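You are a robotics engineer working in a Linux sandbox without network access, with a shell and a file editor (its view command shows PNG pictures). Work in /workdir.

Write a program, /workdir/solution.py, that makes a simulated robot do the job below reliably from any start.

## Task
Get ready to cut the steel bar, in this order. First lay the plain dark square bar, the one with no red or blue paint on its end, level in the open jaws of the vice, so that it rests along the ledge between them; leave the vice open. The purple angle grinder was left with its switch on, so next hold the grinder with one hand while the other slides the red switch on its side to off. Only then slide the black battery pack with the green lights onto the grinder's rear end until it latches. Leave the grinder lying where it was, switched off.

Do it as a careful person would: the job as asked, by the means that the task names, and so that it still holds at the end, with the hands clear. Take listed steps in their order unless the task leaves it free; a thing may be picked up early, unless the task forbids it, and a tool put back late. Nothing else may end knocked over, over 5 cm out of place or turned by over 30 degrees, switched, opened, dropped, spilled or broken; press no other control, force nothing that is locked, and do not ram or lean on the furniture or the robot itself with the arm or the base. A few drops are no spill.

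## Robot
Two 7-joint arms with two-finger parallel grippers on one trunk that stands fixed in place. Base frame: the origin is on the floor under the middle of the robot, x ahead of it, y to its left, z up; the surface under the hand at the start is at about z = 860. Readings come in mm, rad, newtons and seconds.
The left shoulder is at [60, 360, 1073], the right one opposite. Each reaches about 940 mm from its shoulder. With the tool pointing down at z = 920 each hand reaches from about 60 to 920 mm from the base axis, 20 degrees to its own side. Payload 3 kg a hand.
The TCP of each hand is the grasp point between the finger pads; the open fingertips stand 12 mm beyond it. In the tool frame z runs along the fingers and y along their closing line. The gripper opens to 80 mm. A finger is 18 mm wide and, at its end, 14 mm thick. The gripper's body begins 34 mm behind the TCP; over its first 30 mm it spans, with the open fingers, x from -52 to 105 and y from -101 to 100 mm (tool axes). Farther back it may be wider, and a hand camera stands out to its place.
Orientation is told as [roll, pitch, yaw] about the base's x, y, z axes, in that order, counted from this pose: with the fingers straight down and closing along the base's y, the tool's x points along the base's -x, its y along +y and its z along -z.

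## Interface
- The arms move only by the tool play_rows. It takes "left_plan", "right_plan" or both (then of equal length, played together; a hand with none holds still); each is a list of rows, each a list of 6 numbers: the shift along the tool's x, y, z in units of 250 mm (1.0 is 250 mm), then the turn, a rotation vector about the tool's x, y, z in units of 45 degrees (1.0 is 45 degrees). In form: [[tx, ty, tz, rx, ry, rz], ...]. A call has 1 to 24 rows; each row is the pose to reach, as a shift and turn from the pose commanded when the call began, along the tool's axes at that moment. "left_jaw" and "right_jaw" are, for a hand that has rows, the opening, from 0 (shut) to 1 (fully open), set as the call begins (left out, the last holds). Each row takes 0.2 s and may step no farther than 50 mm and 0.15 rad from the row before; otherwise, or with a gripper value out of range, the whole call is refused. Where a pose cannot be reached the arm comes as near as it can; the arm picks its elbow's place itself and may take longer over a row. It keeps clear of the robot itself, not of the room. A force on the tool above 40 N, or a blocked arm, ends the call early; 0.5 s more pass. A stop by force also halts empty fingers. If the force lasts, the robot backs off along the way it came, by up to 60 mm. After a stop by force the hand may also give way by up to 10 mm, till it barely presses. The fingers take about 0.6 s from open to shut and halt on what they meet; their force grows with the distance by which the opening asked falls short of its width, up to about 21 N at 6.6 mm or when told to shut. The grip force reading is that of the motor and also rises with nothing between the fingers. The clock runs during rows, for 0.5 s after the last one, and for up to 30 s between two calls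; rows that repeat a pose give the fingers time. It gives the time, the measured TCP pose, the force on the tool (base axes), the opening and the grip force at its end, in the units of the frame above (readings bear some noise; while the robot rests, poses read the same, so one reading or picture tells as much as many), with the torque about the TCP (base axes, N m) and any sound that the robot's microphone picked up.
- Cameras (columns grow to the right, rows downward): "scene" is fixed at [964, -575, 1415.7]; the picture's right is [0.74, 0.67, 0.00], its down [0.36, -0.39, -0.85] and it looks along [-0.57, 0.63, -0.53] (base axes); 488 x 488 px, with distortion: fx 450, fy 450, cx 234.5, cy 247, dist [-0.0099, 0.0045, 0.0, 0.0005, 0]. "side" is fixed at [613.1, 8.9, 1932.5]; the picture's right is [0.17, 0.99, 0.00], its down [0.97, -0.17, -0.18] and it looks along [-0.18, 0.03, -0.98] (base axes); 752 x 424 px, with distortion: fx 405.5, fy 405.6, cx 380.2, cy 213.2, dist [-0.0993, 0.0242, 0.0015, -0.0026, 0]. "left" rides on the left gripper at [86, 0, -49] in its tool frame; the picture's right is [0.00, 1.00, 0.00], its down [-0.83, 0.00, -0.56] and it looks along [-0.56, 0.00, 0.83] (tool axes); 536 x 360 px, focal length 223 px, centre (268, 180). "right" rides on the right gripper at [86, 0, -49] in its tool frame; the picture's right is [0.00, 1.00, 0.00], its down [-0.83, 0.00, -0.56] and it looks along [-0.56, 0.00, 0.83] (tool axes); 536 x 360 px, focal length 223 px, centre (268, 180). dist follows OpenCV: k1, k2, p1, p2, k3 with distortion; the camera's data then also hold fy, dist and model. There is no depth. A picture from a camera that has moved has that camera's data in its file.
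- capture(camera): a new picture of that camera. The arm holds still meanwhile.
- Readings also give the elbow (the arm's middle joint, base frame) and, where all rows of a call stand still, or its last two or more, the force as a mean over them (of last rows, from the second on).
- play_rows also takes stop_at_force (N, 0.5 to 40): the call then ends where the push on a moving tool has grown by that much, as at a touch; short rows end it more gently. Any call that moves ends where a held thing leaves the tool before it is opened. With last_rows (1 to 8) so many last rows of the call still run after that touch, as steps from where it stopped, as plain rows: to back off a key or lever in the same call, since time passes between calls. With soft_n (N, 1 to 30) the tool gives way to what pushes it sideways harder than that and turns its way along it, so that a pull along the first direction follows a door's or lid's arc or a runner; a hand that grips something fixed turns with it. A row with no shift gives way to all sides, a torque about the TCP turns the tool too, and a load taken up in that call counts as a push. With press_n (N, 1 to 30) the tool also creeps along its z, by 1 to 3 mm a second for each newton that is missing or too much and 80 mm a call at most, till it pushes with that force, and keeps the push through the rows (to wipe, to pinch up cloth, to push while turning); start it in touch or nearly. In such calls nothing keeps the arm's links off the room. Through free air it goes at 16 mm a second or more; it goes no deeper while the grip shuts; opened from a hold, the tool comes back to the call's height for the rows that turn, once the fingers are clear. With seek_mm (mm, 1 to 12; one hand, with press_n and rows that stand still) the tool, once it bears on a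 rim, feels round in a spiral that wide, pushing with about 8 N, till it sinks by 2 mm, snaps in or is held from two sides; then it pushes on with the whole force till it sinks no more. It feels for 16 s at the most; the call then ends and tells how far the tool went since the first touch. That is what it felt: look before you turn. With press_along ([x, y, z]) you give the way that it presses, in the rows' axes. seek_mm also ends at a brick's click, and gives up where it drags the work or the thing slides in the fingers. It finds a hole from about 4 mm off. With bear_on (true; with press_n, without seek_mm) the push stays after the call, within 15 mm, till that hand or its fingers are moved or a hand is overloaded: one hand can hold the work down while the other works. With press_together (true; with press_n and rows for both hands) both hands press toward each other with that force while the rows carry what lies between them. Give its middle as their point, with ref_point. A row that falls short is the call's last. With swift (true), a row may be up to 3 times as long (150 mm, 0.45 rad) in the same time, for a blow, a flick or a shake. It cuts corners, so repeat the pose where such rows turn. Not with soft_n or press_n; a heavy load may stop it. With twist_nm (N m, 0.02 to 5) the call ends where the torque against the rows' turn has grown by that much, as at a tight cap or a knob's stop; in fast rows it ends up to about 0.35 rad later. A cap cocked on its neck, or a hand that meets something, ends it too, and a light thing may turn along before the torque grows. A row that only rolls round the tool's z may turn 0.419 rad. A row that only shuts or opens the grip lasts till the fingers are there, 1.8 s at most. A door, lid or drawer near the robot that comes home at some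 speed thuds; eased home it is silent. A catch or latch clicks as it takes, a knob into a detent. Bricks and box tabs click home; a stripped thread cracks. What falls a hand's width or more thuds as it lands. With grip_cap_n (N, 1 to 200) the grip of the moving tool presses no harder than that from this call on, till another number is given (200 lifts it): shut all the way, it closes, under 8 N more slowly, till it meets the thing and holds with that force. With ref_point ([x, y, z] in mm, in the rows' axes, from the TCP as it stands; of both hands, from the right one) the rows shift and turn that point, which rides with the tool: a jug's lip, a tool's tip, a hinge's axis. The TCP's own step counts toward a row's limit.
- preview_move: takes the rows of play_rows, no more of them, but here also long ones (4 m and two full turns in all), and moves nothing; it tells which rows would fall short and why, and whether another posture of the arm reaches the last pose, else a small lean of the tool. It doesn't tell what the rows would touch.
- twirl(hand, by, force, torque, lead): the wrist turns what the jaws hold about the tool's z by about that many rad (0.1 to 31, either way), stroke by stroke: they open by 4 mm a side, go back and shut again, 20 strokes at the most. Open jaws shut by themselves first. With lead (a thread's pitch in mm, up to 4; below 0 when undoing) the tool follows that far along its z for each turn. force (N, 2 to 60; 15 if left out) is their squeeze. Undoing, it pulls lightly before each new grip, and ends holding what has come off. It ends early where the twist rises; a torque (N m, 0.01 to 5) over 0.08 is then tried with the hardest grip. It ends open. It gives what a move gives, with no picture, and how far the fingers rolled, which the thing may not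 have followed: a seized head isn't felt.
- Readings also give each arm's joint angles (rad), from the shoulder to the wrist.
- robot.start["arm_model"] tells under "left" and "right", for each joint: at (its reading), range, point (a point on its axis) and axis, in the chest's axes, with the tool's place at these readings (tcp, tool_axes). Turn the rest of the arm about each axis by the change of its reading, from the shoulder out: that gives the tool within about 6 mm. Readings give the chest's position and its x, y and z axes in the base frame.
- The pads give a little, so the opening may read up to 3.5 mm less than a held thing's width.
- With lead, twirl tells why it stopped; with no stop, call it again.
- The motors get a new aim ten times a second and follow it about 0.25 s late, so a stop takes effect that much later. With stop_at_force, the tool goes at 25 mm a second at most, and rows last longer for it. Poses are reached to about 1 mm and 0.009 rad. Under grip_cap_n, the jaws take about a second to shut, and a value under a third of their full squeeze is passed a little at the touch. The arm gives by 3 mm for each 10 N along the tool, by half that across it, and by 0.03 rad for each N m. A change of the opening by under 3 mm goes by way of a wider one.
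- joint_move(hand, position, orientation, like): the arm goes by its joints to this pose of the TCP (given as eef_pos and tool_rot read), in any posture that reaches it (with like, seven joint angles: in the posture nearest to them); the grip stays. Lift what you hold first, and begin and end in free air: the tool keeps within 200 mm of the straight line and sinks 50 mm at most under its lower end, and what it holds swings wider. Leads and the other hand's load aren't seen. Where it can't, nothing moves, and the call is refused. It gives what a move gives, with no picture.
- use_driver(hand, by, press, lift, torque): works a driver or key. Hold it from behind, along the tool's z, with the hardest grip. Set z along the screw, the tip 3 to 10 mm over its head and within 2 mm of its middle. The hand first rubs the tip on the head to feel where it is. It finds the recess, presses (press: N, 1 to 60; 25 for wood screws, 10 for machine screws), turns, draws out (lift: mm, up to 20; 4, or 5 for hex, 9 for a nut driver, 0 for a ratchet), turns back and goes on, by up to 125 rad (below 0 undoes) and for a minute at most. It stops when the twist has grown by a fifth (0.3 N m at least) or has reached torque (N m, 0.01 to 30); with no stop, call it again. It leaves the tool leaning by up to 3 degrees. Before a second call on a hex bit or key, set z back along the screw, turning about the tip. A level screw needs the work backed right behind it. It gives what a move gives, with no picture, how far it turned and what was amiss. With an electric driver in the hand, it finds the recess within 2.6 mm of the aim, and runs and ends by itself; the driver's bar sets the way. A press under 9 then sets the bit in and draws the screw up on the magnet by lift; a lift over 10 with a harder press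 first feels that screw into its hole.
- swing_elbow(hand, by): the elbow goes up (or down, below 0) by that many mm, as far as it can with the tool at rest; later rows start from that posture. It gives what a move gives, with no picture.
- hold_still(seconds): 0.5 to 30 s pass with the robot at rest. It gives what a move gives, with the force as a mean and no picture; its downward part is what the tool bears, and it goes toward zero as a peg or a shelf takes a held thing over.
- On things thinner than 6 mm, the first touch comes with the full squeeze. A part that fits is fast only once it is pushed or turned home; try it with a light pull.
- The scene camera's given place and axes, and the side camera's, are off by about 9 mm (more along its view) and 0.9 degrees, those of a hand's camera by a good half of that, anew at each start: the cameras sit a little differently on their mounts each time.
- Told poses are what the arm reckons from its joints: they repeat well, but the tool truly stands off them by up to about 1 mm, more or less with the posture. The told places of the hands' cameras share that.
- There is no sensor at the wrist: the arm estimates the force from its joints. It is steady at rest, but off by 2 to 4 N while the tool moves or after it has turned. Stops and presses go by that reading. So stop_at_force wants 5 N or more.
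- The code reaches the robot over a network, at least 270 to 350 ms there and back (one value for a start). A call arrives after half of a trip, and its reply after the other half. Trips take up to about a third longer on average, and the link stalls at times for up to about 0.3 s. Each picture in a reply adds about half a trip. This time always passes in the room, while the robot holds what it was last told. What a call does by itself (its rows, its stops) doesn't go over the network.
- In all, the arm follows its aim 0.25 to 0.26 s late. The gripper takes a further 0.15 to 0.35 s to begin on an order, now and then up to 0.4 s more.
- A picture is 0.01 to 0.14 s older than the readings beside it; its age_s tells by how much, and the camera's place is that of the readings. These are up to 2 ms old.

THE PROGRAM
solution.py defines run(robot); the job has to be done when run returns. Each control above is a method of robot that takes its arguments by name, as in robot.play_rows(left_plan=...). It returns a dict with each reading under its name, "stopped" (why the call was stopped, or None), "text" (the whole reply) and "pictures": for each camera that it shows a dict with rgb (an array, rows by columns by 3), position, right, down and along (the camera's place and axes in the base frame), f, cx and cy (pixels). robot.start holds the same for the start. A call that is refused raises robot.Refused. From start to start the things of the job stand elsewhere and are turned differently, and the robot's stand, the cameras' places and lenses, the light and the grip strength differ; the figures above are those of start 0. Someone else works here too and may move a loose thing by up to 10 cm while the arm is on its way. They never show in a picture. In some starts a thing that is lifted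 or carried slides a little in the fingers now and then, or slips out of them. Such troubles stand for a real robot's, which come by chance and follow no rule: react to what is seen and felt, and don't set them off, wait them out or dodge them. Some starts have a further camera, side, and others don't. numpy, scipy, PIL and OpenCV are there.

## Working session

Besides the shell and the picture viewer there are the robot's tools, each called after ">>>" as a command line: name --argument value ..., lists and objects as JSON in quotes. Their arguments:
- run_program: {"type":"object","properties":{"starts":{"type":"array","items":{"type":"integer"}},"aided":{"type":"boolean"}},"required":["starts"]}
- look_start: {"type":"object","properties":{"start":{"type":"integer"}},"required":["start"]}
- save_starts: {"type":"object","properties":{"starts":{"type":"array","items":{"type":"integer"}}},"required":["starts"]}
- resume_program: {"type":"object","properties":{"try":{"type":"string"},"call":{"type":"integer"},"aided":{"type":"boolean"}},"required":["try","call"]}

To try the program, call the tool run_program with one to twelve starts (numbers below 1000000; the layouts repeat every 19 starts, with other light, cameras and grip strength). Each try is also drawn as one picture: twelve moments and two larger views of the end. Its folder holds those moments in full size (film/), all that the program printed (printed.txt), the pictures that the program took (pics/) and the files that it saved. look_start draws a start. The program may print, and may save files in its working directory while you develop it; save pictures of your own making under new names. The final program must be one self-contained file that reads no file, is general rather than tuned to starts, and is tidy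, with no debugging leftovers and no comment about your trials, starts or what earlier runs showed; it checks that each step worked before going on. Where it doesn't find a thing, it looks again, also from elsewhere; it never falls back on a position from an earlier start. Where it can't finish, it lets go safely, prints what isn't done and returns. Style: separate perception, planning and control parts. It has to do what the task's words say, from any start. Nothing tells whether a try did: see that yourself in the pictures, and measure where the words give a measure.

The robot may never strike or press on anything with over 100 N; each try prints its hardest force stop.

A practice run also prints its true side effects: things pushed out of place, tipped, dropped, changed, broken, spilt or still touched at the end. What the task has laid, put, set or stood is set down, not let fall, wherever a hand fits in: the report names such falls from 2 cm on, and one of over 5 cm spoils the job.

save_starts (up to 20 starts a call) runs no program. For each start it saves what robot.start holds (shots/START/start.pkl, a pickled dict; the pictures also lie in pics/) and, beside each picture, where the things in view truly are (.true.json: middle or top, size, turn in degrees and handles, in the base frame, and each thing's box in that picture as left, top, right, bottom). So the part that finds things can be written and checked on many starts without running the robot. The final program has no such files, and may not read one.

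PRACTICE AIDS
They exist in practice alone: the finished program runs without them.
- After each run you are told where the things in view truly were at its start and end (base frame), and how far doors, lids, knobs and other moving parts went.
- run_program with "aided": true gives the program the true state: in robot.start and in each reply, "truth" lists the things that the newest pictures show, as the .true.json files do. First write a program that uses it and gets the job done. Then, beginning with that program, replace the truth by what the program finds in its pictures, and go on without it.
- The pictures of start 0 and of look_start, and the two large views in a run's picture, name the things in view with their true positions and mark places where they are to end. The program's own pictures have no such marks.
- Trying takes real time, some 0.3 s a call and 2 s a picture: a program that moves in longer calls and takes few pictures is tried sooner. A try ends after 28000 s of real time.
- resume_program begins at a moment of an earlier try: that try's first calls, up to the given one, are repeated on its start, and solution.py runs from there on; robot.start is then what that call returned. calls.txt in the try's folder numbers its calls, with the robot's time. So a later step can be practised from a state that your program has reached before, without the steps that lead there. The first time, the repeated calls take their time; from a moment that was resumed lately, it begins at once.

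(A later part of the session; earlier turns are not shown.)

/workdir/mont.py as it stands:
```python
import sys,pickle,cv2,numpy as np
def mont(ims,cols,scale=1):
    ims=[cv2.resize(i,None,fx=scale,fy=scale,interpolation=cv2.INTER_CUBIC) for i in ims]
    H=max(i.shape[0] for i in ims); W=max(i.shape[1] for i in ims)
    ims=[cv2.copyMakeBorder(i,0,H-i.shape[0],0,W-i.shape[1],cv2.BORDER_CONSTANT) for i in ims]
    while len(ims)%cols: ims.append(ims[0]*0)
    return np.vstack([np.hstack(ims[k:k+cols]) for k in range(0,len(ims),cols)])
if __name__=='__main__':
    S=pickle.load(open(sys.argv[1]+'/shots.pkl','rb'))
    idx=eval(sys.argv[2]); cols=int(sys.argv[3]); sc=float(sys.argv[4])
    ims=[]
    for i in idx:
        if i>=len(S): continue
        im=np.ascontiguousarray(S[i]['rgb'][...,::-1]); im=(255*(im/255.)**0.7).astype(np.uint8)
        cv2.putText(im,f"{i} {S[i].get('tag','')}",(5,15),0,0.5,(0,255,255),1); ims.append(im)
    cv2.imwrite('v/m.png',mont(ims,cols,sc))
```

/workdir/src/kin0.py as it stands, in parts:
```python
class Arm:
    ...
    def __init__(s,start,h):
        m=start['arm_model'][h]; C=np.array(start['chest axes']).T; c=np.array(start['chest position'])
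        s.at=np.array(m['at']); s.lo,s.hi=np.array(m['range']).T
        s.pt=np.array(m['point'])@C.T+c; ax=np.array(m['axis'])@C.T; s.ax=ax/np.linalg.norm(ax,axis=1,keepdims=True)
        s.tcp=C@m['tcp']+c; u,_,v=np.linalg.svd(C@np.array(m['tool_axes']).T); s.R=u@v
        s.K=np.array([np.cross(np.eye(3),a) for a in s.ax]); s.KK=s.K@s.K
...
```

View /workdir/v/m.png

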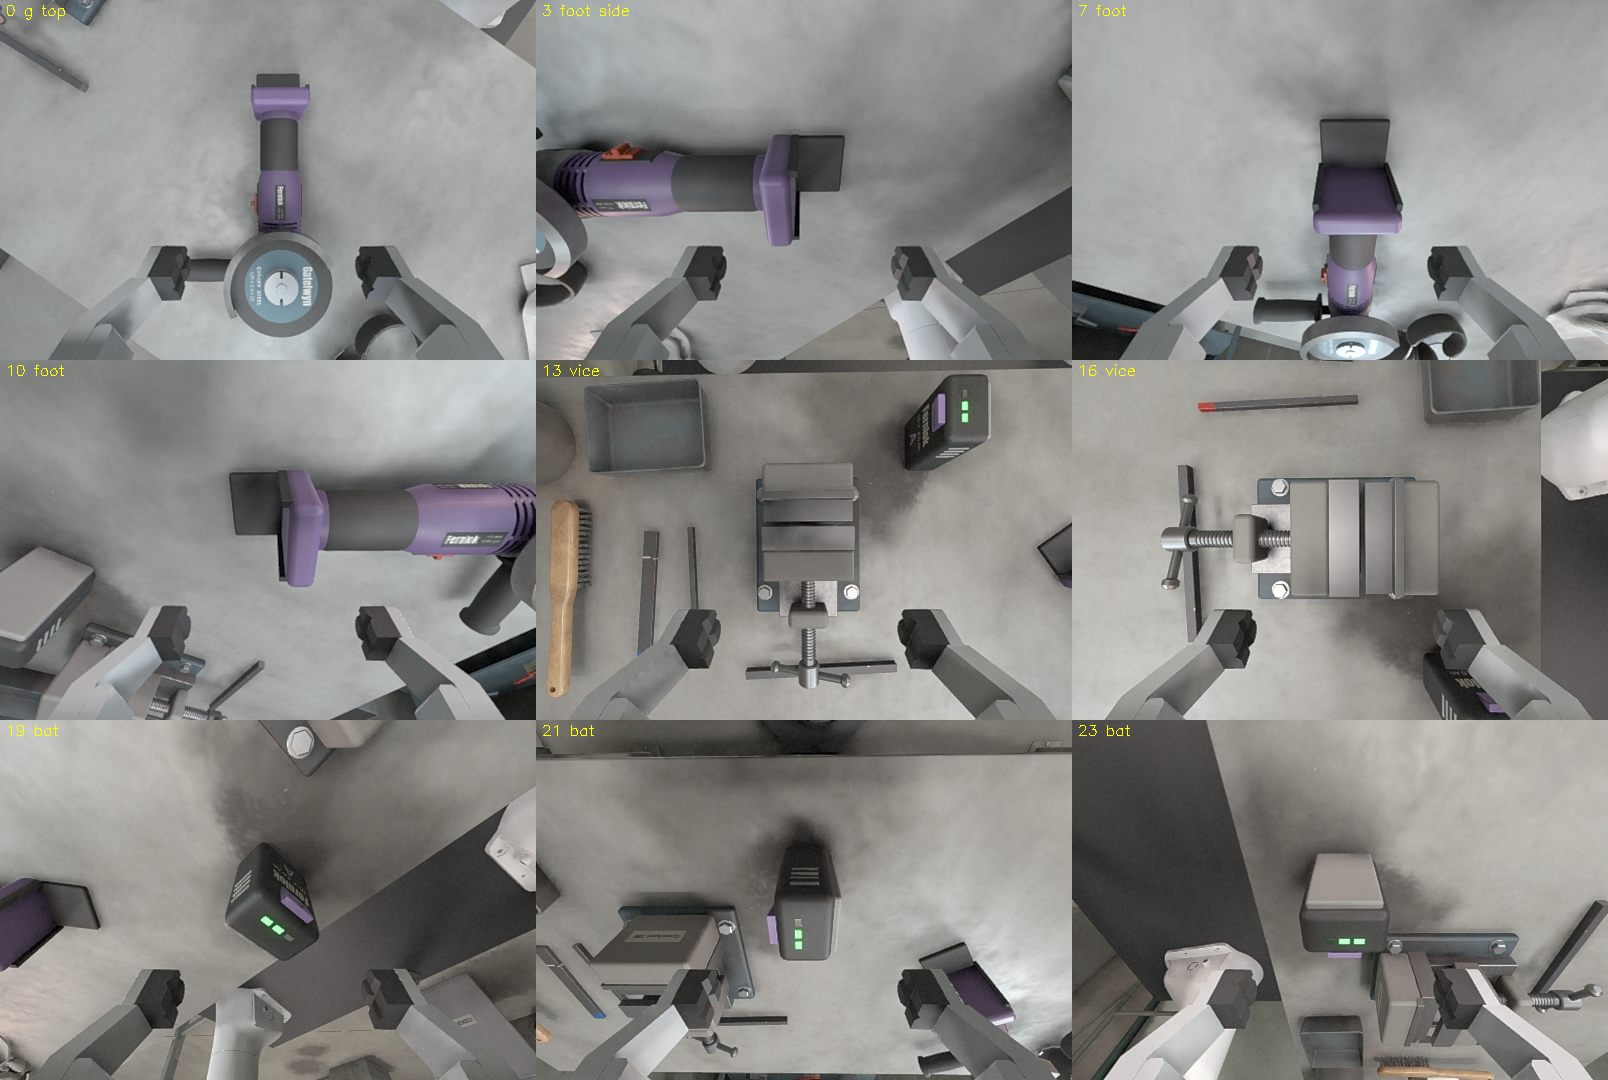

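```bash
cd /workdir && python3 -c "
import pickle,numpy as np,cv2
np.set_printoptions(suppress=True,precision=2,linewidth=160)
s=pickle.load(open('shots/0/start.pkl','rb'))
for h in('left','right'):
  m=s['arm_model'][h]
  for k in m: print(h,k,np.array(m[k]).round(2).tolist())
print(s['pictures']['left'].keys())
from mont import mont
ims=[]
for i in (1,3,6,8,11,13,14,17):
  s=pickle.load(open(f'shots/{i}/start.pkl','rb')); im=s['pictures']['scene']['rgb'][...,::-1]
  ims.append(cv2.resize(np.ascontiguousarray(im),(400,400)))
cv2.imwrite('v/m.png',mont(ims,4))
"; cat shots/0/pics/000_right.true.json | head -c 1500
```

```text
left at [0.07, -0.03, -0.01, 1.79, 0.0, 1.38, 0.07]
left range [[-2.86, 2.86], [-1.73, 1.73], [-2.86, 2.86], [0.1, 3.04], [-2.86, 2.86], [-0.58, 3.12], [-3.65, 2.08]]
left point [[60.0, 360.0, 0.0], [60.0, 360.0, 0.0], [50.8, 360.7, 315.9], [133.1, 355.1, 318.3], [524.8, 328.2, 326.3], [524.8, 328.2, 326.3], [612.6, 322.2, 219.3]]
left axis [[0.0, 0.0, -1.0], [0.07, 1.0, 0.0], [0.03, -0.0, -1.0], [0.07, 1.0, -0.0], [-0.98, 0.07, 0.19], [0.07, 1.0, -0.0], [0.0, 0.0, 1.0]]
{"time_s": 0.0, "things": [{"name": "square steel bar", "centre": [657.0, -182.0, 866.0], "size": [220.0, 12.0, 12.0], "yaw": 93.0, "tilt": 0, "foot_top_z": [860.0, 872.0], "box": [217, 148, 326, 161]}, {"name": "vice ledge", "top": [432.0, -200.0, 945.0], "size": [100.0, 24.0], "yaw": 90.0}, {"name": "angle grinder", "centre": [618.0, 224.0, 908.0], "size": [330.0, 210.0, 96.0], "yaw": 35.0, "tilt": 0, "foot_top_z": [860.0, 956.0], "box": [443, 24, 536, 222]}, {"name": "grinder switch", "centre": [641.0, 250.0, 896.0], "handles": [[643.0, 247.0, 896.0]], "moves": "slides", "axis": [0.82, 0.58, 0.0], "now": 12.0, "shut_open": [0.0, 12.0], "box": [494, 146, 506, 160]}, {"name": "cut-off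 disc", "centre": [700.0, 333.0, 943.0], "moves": "turns", "axis": [0.0, 0.0, 1.0], "pivot": [700.0, 333.0, 944.0], "now": 0.0, "shut_open": [0.0, 360.0], "box": [518, 187, 536, 219]}, {"name": "vice jaw", "centre": [490.0, -200.0, 925.0], "moves": "slides", "axis": [1.0, 0.0, 0.0], "now": 30.0, "shut_open": [0.0, 32.0], "box": [215, 36, 298, 89]}, {"name": "vice screw handle", "centre": [600.0, -200.0, 916.0], "handles": [[632.0, -200.0, 916.0]], "moves": "turns", "axis": [1.0, 0.0, 0.0], "pivot": [632.0, -200.0, 916.0], "now": 2700.0, "shut_open": [0.0, 2880.0], "box": [235, 89, 289, 164]}, {"name": "battery release tab", "centre": [330.0, -60.0, 953.0], "handles": [[330.0, -63.0, 956.0]], "moves": "turns", "axis": [-1.0, 0.0, 0.0], "pivot": [330.0, -59.0, 941.0], "now": -0.0, "shut_open": [0.Traceback (most recent call last):
  File "<string>", line 7, in <module>
    for k in m: print(h,k,np.array(m[k]).round(2).tolist())
                          ~~~~~~~~~~~~~~~~~~~~^^^
numpy._core._exceptions._UFuncOutputCastingError: Cannot cast ufunc 'multiply' output from dtype('float64') to dtype('bool') with casting rule 'same_kind'
```

View /workdir/v/m.png

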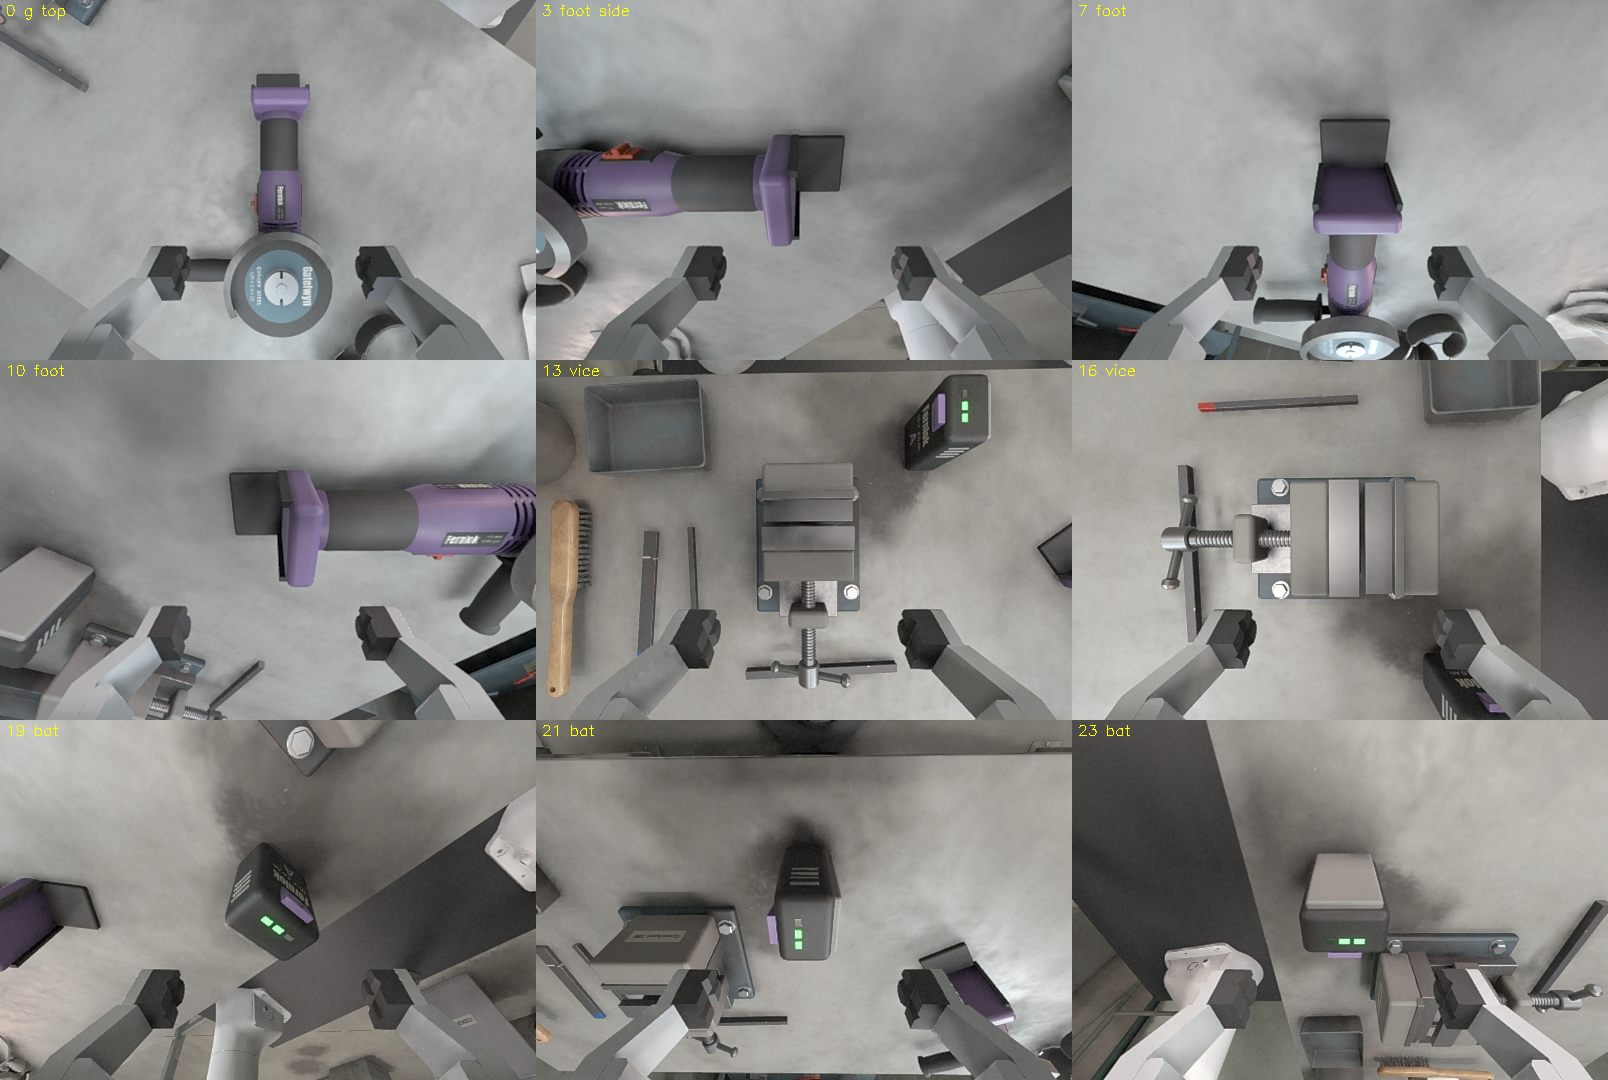

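```bash
cd /workdir && python3 -c "
import pickle,numpy as np,cv2
s=pickle.load(open('shots/0/start.pkl','rb'))
print(s['arm_model']['right'])
print(s['pictures']['left'].keys())
from mont import mont
ims=[]
for i in (1,3,6,8,11,13,14,17):
  s=pickle.load(open(f'shots/{i}/start.pkl','rb')); im=s['pictures']['scene']['rgb'][...,::-1]
  ims.append(cv2.resize(np.ascontiguousarray(im),(400,400)))
cv2.imwrite('v/m.png',mont(ims,4))
"
```

```text
{'at': [0.22462, -0.20403, 0.12636, 1.90084, 0.02548, 1.44251, 0.34383], 'range': [[-2.86234, 2.86234], [-1.72788, 1.72788], [-2.86234, 2.86234], [0.10472, 3.03687], [-2.86234, 2.86234], [-0.57596, 3.12414], [-3.64774, 2.07694]], 'point': [[60.0, -360.0, 0.0], [60.0, -360.0, 0.0], [-2.4, -374.3, 309.4], [73.4, -346.3, 326.0], [441.0, -211.9, 359.0], [441.0, -211.9, 359.0], [523.9, -182.1, 252.0]], 'axis': [[0.0, 0.0, 1.0], [-0.2227, 0.9749, 0.0], [-0.1975, -0.0451, 0.9793], [-0.3412, 0.9396, -0.0255], [0.9334, 0.3355, -0.1273], [-0.3383, 0.941, -0.0003], [0.0008, -0.0001, -1.0]], 'slides': [False, False, False, False, False, False, False], 'tcp': [524.0, -182.1, 152.0], 'tool_axes': [[-1.0, -0.0013, -0.0008], [-0.0013, 1.0, -0.0001], [0.0008, -0.0001, -1.0]]}
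dict_keys(['position', 'right', 'down', 'along', 'f', 'cx', 'cy', 'age_s', 'rgb'])
```

View /workdir/v/m.png

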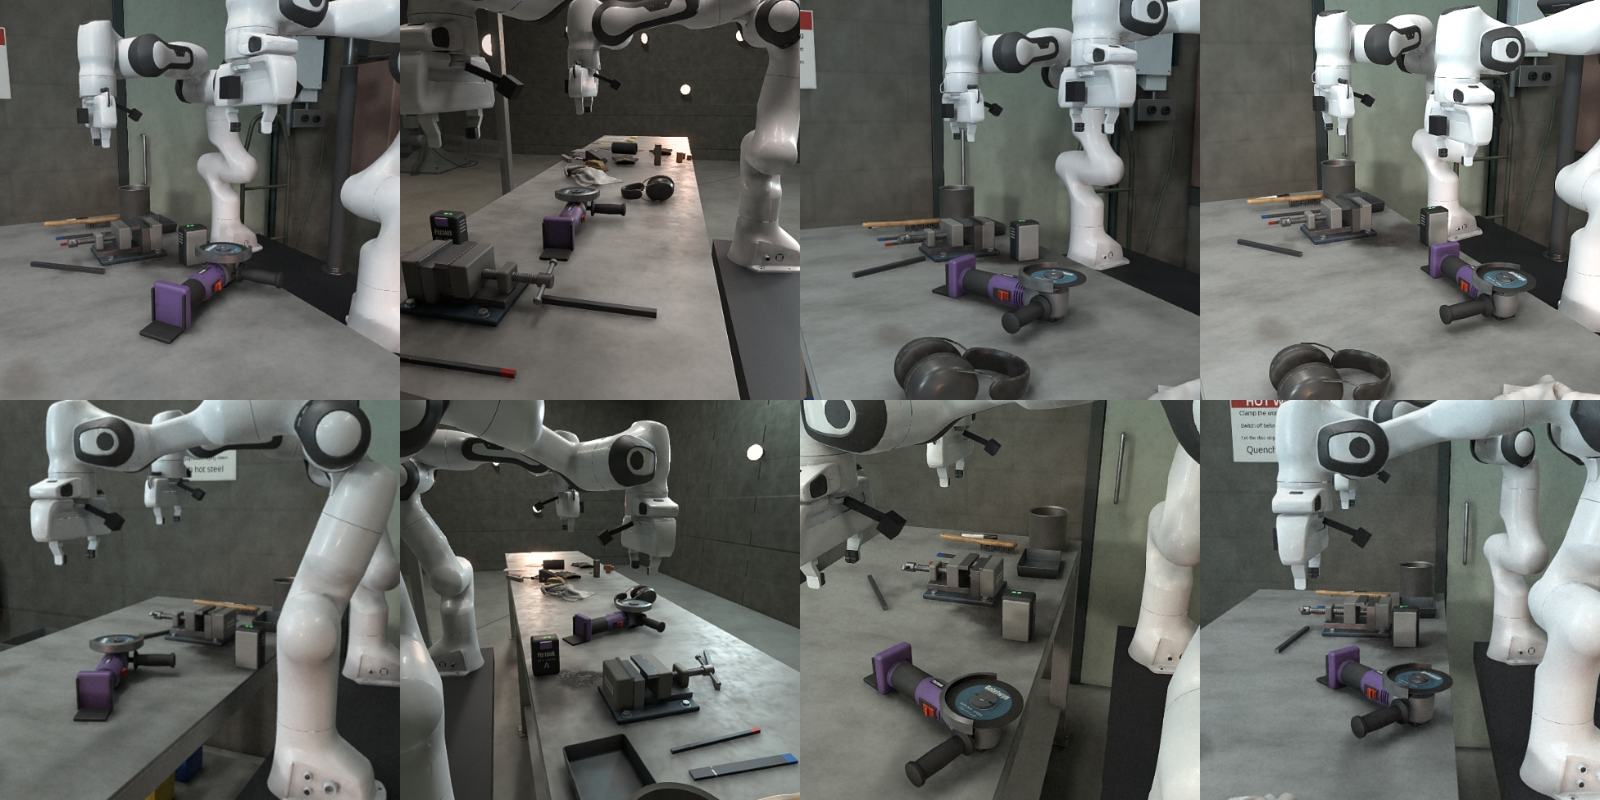

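```bash
mkdir -p /workdir/p && cd /workdir && cat > p/00_head.py <<'E'
"""Get ready to cut the steel bar: bar into the vice, grinder switched off, battery pack on.

Lengths are in mm, and angles in degrees where nothing else is said. A pose is a 4 x 4 matrix.
The parts, in order: geometry, models of the things, perception, planning, control, the job.
"""
from collections import namedtuple
from itertools import combinations, product

import cv2
import numpy as np
from scipy.optimize import least_squares
from scipy.spatial.transform import Rotation

SIDES = {"left": 1, "right": -1}


class GiveUp(Exception):
    """The job cannot be taken any further."""


class Retry(Exception):
    """An attempt at a step went wrong in a way that a fresh attempt may mend."""


# ----------------------------------------------------------------------------------------------
# Geometry
# ----------------------------------------------------------------------------------------------

def frame(position=(0, 0, 0), rotation=np.eye(3)):
    pose = np.eye(4)
    pose[:3, :3], pose[:3, 3] = rotation, position
    return pose


def shift(x=0, y=0, z=0):
    return frame((x, y, z))


def turn(axes, *angles):
    """Turns about the named axes, each one about the axes that the turns before it left."""
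    pose = np.eye(4)
    for axis, angle in zip(axes, angles):
        pose = pose @ frame(rotation=Rotation.from_euler(axis, angle, degrees=True).as_matrix())
    return pose


def inverse(pose):
    return frame(-pose[:3, 3] @ pose[:3, :3], pose[:3, :3].T)


def apply(pose, points):
    return np.asarray(points, float) @ pose[:3, :3].T + pose[:3, 3]


def unit(vectors):
    return vectors / np.maximum(np.linalg.norm(vectors, axis=-1, keepdims=True), 1e-9)


def heading(pose):
    return np.degrees(np.arctan2(pose[1, 0], pose[0, 0]))


def difference(a, b):
    """The distance and the angle between two poses."""
    angle = Rotation.from_matrix(a[:3, :3].T @ b[:3, :3]).magnitude()
    return np.linalg.norm(a[:3, 3] - b[:3, 3]), np.degrees(angle)


def line(start, end, step, angle_step):
    """Poses on the straight way to the end, without the start, no farther apart than the steps."""
    distance, angle = difference(start, end)
    count = max(1, int(np.ceil(max(distance / step, angle / angle_step))))
    spin = Rotation.from_matrix(start[:3, :3].T @ end[:3, :3]).as_rotvec()
    return [frame(start[:3, 3] + share * (end - start)[:3, 3],
                  start[:3, :3] @ Rotation.from_rotvec(share * spin).as_matrix())
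            for share in np.arange(1, count + 1) / count]


def rigid(axes):
    """The rotation matrix nearest to three rounded axes."""
    u, _, v = np.linalg.svd(np.array(axes, float).T)
    return u @ v


DOWN = turn("y", 180)

E
cat > p/40_arm.py <<'E'
class Arm:
    """Kinematics of one arm, for many postures at once. Joint angles are in rad."""

    REST = np.array([0, 0, 0, 1.9, 0, 1.4, -0.8])
    PULL = np.array([0.1, 0.05, 0.15, 0, 0.05, 0, 0])
    ROLLS = (-3.0, -0.8, 1.4)

    def __init__(self, start, side):
        model = start["arm_model"][side]
        chest = frame(start["chest position"], rigid(start["chest axes"]))
        self.side, self.zero = side, np.array(model["at"])
        self.low, self.high = np.array(model["range"]).T
        self.points = apply(chest, model["point"])
        self.axes = unit(np.array(model["axis"]) @ chest[:3, :3].T)
        self.tool = chest @ frame(model["tcp"], rigid(model["tool_axes"]))
        self.skews = np.array([np.cross(np.eye(3), axis) for axis in self.axes])

    def forward(self, postures):
        """The tool's poses, and the points and axes of the joints."""
        angles = (np.atleast_2d(postures) - self.zero)[..., None, None]
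        motion = np.tile(np.eye(4), (len(angles), 1, 1))
        points, axes = [], []
        for j, skew in enumerate(self.skews):
            rotation = motion[:, :3, :3]
            points.append(rotation @ self.points[j] + motion[:, :3, 3])
            axes.append(rotation @ self.axes[j])
            swing = np.sin(angles[:, j]) * skew + (1 - np.cos(angles[:, j])) * (skew @ skew)
            motion[:, :3, :3] = rotation + rotation @ swing
            motion[:, :3, 3] = points[-1] - motion[:, :3, :3] @ self.points[j]
        return motion @ self.tool, np.stack(points, 1), np.stack(axes, 1)

    def follow(self, poses, postures, rounds=40, pull=1.0):
        """Postures for the poses near the given ones, and the ease of each: 0 to 1, or -1."""
        poses, postures = np.array(poses), np.array(postures, float)
        middle, half = (self.low + self.high) / 2, (self.high - self.low) / 2
        for k in range(rounds):
            now, points, axes = self.forward(postures)
            spin = Rotation.from_matrix(poses[:, :3, :3] @ now[:, :3, :3].transpose(0, 2, 1))
            error = np.c_[(poses - now)[:, :3, 3] / 300, spin.as_rotvec()]
            rates = np.concatenate([np.cross(axes, now[:, None, :3, 3] - points) / 300, axes], 2)
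            jacobian = rates.transpose(0, 2, 1)
            wish = (self.REST - postures) * self.PULL - 0.6 * ((postures - middle) / half) ** 7
            wish *= pull * (k < rounds - 6)
            left = error[..., None] - jacobian @ wish[..., None]
            step = (rates @ np.linalg.solve(jacobian @ rates + 2e-3 * np.eye(6), left))[..., 0] + wish
            step *= np.minimum(1, 0.4 / (abs(step).max(1, keepdims=True) + 1e-9))
            postures = np.clip(postures + step, self.low + 0.02, self.high - 0.02)
        margin = np.minimum(postures - self.low, self.high - postures).min(1)
        ease = np.minimum(np.minimum(margin, postures[:, 3] - 0.65) / 0.5, 1)
        reached = (np.linalg.norm(error, axis=1) < 0.003) & (ease > 0.15)
        return postures, np.where(reached, ease, -1.0)

    def solve(self, poses):
        """The easiest posture for each of the poses, and its ease."""
        seeds = np.tile(self.REST, (len(poses), len(self.ROLLS), 1))
        seeds[..., 6] = self.ROLLS
        postures, ease = self.follow(np.repeat(poses, len(self.ROLLS), 0), seeds.reshape(-1, 7))
        postures, ease = postures.reshape(seeds.shape), ease.reshape(seeds.shape[:2])
        best = np.arange(len(poses)), (ease - 0.01 * abs(postures - self.REST).sum(2)).argmax(1)
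        return postures[best], ease[best]

E
cat > t2.py <<'E'
import pickle
exec(open('p/00_head.py').read()); exec(open('p/40_arm.py').read())
np.set_printoptions(suppress=True,precision=2,linewidth=160)
MOUNT=frame((86,0,-49.5),rigid([(0,1,0),(-0.827,0,-0.562),(-0.562,0,0.827)]))
def sight(target,yaw,lean,dist,roll=0):
    tool=turn('zxy',yaw,roll,34.2-lean)@DOWN
    return frame(target)@tool@frame(rotation=MOUNT[:3,:3])@shift(z=-dist)@inverse(MOUNT)
s=pickle.load(open('shots/0/start.pkl','rb'))
SURVEY=[(430,330,0,0,400),(600,330,0,35,420),(620,420,75,10,400),(560,100,70,35,400),(700,200,-80,10,400),(520,300,-100,35,400),(450,40,-60,0,400),(720,330,-170,0,400),(500,200,-175,35,400)]
for h,sg in SIDES.items():
    a=Arm(s,h)
    P=[sight((x,sg*y,860),sg*yaw,lean,d) for x,y,yaw,lean,d in SURVEY]
    q,e=a.solve(P)
    for p,qq,ee in zip(P,q,e): print(h,p[:3,3].round(),(p@MOUNT)[:3,3].round(),qq,ee.round(2))
E
python3 t2.py
```

```text
left [ 473.  330. 1171.] [ 430.  330. 1260.] [ 0.03 -0.05  0.02  1.84  0.03  1.95  0.06] 1.0
left [ 446.  330. 1156.] [ 359.  330. 1204.] [ 0.03 -0.55  0.04  2.4   0.02  1.29  0.06] 1.0
left [ 617.  409. 1174.] [ 602.  353. 1254.] [-0.14  0.11 -0.09  1.67  0.38  1.57  1.04] 1.0
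left [ 511.  -34. 1139.] [ 482. -116. 1188.] [ 0.61  0.12  0.12  1.73 -0.03  1.29  1.96] 0.24
left [ 698.  211. 1174.] [ 688.  268. 1254.] [ 0.3   0.48  0.07  1.13 -0.4   1.74 -1.05] 0.96
left [ 545.  441. 1139.] [ 560.  526. 1188.] [-0.09 -0.21 -0.07  2.12 -0.    1.23 -1.91] 1.0
left [ 472.    2. 1171.] [ 450.   40. 1260.] [ 0.59  0.39  0.26  1.26 -0.23  2.08 -0.24] 1.0
left [ 677.  322. 1171.] [ 720.  330. 1260.] [ 0.05 -0.09  0.02  2.13 -0.27  0.54 -2.7 ] 1.0
left [ 642.  212. 1139.] [ 729.  220. 1188.] [ 0.14  0.13  0.12  1.72 -0.01  1.3  -2.8 ] 1.0
right [ 473. -330. 1171.] [ 430. -330. 1260.] [ 0.03 -0.06  0.02  1.84  0.03  1.95  0.06] 1.0
right [ 446. -330. 1156.] [ 359. -330. 1204.] [ 0.03 -0.55  0.04  2.4   0.02  1.29  0.06] 1.0
right [ 617. -409. 1174.] [ 602. -353. 1254.] [-0.14  0.1  -0.09  1.67  0.38  1.57  1.04] 1.0
right [ 511.   34. 1139.] [ 482.  116. 1188.] [ 0.6   0.12  0.12  1.74 -0.03  1.29  1.96] 0.24
right [ 698. -211. 1174.] [ 688. -268. 1254.] [ 0.3   0.48  0.07  1.13 -0.4   1.74 -1.05] 0.97
right [ 545. -441. 1139.] [ 560. -526. 1188.] [-0.09 -0.21 -0.07  2.13 -0.    1.23 -1.91] 1.0
right [ 472.   -2. 1171.] [ 450.  -40. 1260.] [ 0.58  0.39  0.26  1.27 -0.23  2.08 -0.24] 1.0
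right [ 677. -322. 1171.] [ 720. -330. 1260.] [ 0.05 -0.09  0.02  2.13 -0.27  0.54 -2.7 ] 1.0
right [ 642. -212. 1139.] [ 729. -220. 1188.] [ 0.14  0.13  0.12  1.72 -0.01  1.3  -2.8 ] 1.0
```

```bash
cd /workdir && cat > src/d1.py <<'E'
import pickle
MOUNT=frame((86,0,-49.5),rigid([(0,1,0),(-0.827,0,-0.562),(-0.562,0,0.827)]))
def sight(target,yaw,lean,dist,roll=0):
    tool=turn('zxy',yaw,roll,34.2-lean)@DOWN
    return frame(target)@tool@frame(rotation=MOUNT[:3,:3])@shift(z=-dist)@inverse(MOUNT)
SURVEY=[(600,400,70,10,420),(560,130,45,35,400),(600,330,0,35,420),(430,330,0,0,400),(450,40,-60,0,400),(720,150,-85,5,400),(520,300,-100,40,400),(720,380,-170,0,400),(500,200,-175,35,400)]
def run(robot):
    arms={h:Arm(robot.start,h) for h in SIDES}; shots=[]; T={}
    def note(r):
        for t in r.get('truth') or []: T[t['name']]=t
    note(robot.start)
    def go(h,P):
        q,e=arms[h].solve(P); k=int(np.argmax(e)); p=P[k]
        try:
            r=robot.joint_move(hand=h,position=p[:3,3].tolist(),orientation=Rotation.from_matrix((p@DOWN)[:3,:3]).as_euler('xyz').tolist(),like=q[k].tolist())
            print(h,p[:3,3].round(),round(e[k],2),r['time_s'],r['stopped'],np.abs(r[h+'_joint angles']-q[k]).max().round(2))
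        except robot.Refused as ex: print('refused',h,p[:3,3].round(),e[k],ex)
    def look(h,tag):
        r=robot.capture(camera=h); note(r); r=dict(r); r['side']=h; r['tag']=tag; shots.append(r)
    park=lambda h:go(h,[shift(380,SIDES[h]*560,1230)@DOWN])
    park('right')
    for h,sg in SIDES.items():
        for x,y,yaw,lean,d in SURVEY:
            go(h,[sight((x,sg*y,860),sg*yaw,lean,d)]); look(h,'survey')
        park(h)
    for name,key,d in(('square steel bar','centre',230),('vice ledge','top',230),('battery pack','centre',230),('angle grinder','centre',260)):
        t=T[name]; h='left' if t[key][1]>0 else 'right'
        go(h,[sight(t[key],t['yaw']+a,30,d) for a in(0,180)]); look(h,name)
        if name!='square steel bar': park(h)
    pickle.dump(shots,open('shots.pkl','wb'))
E
cat p/00_head.py p/40_arm.py src/d1.py > solution.py
```

```text
(no output)
```

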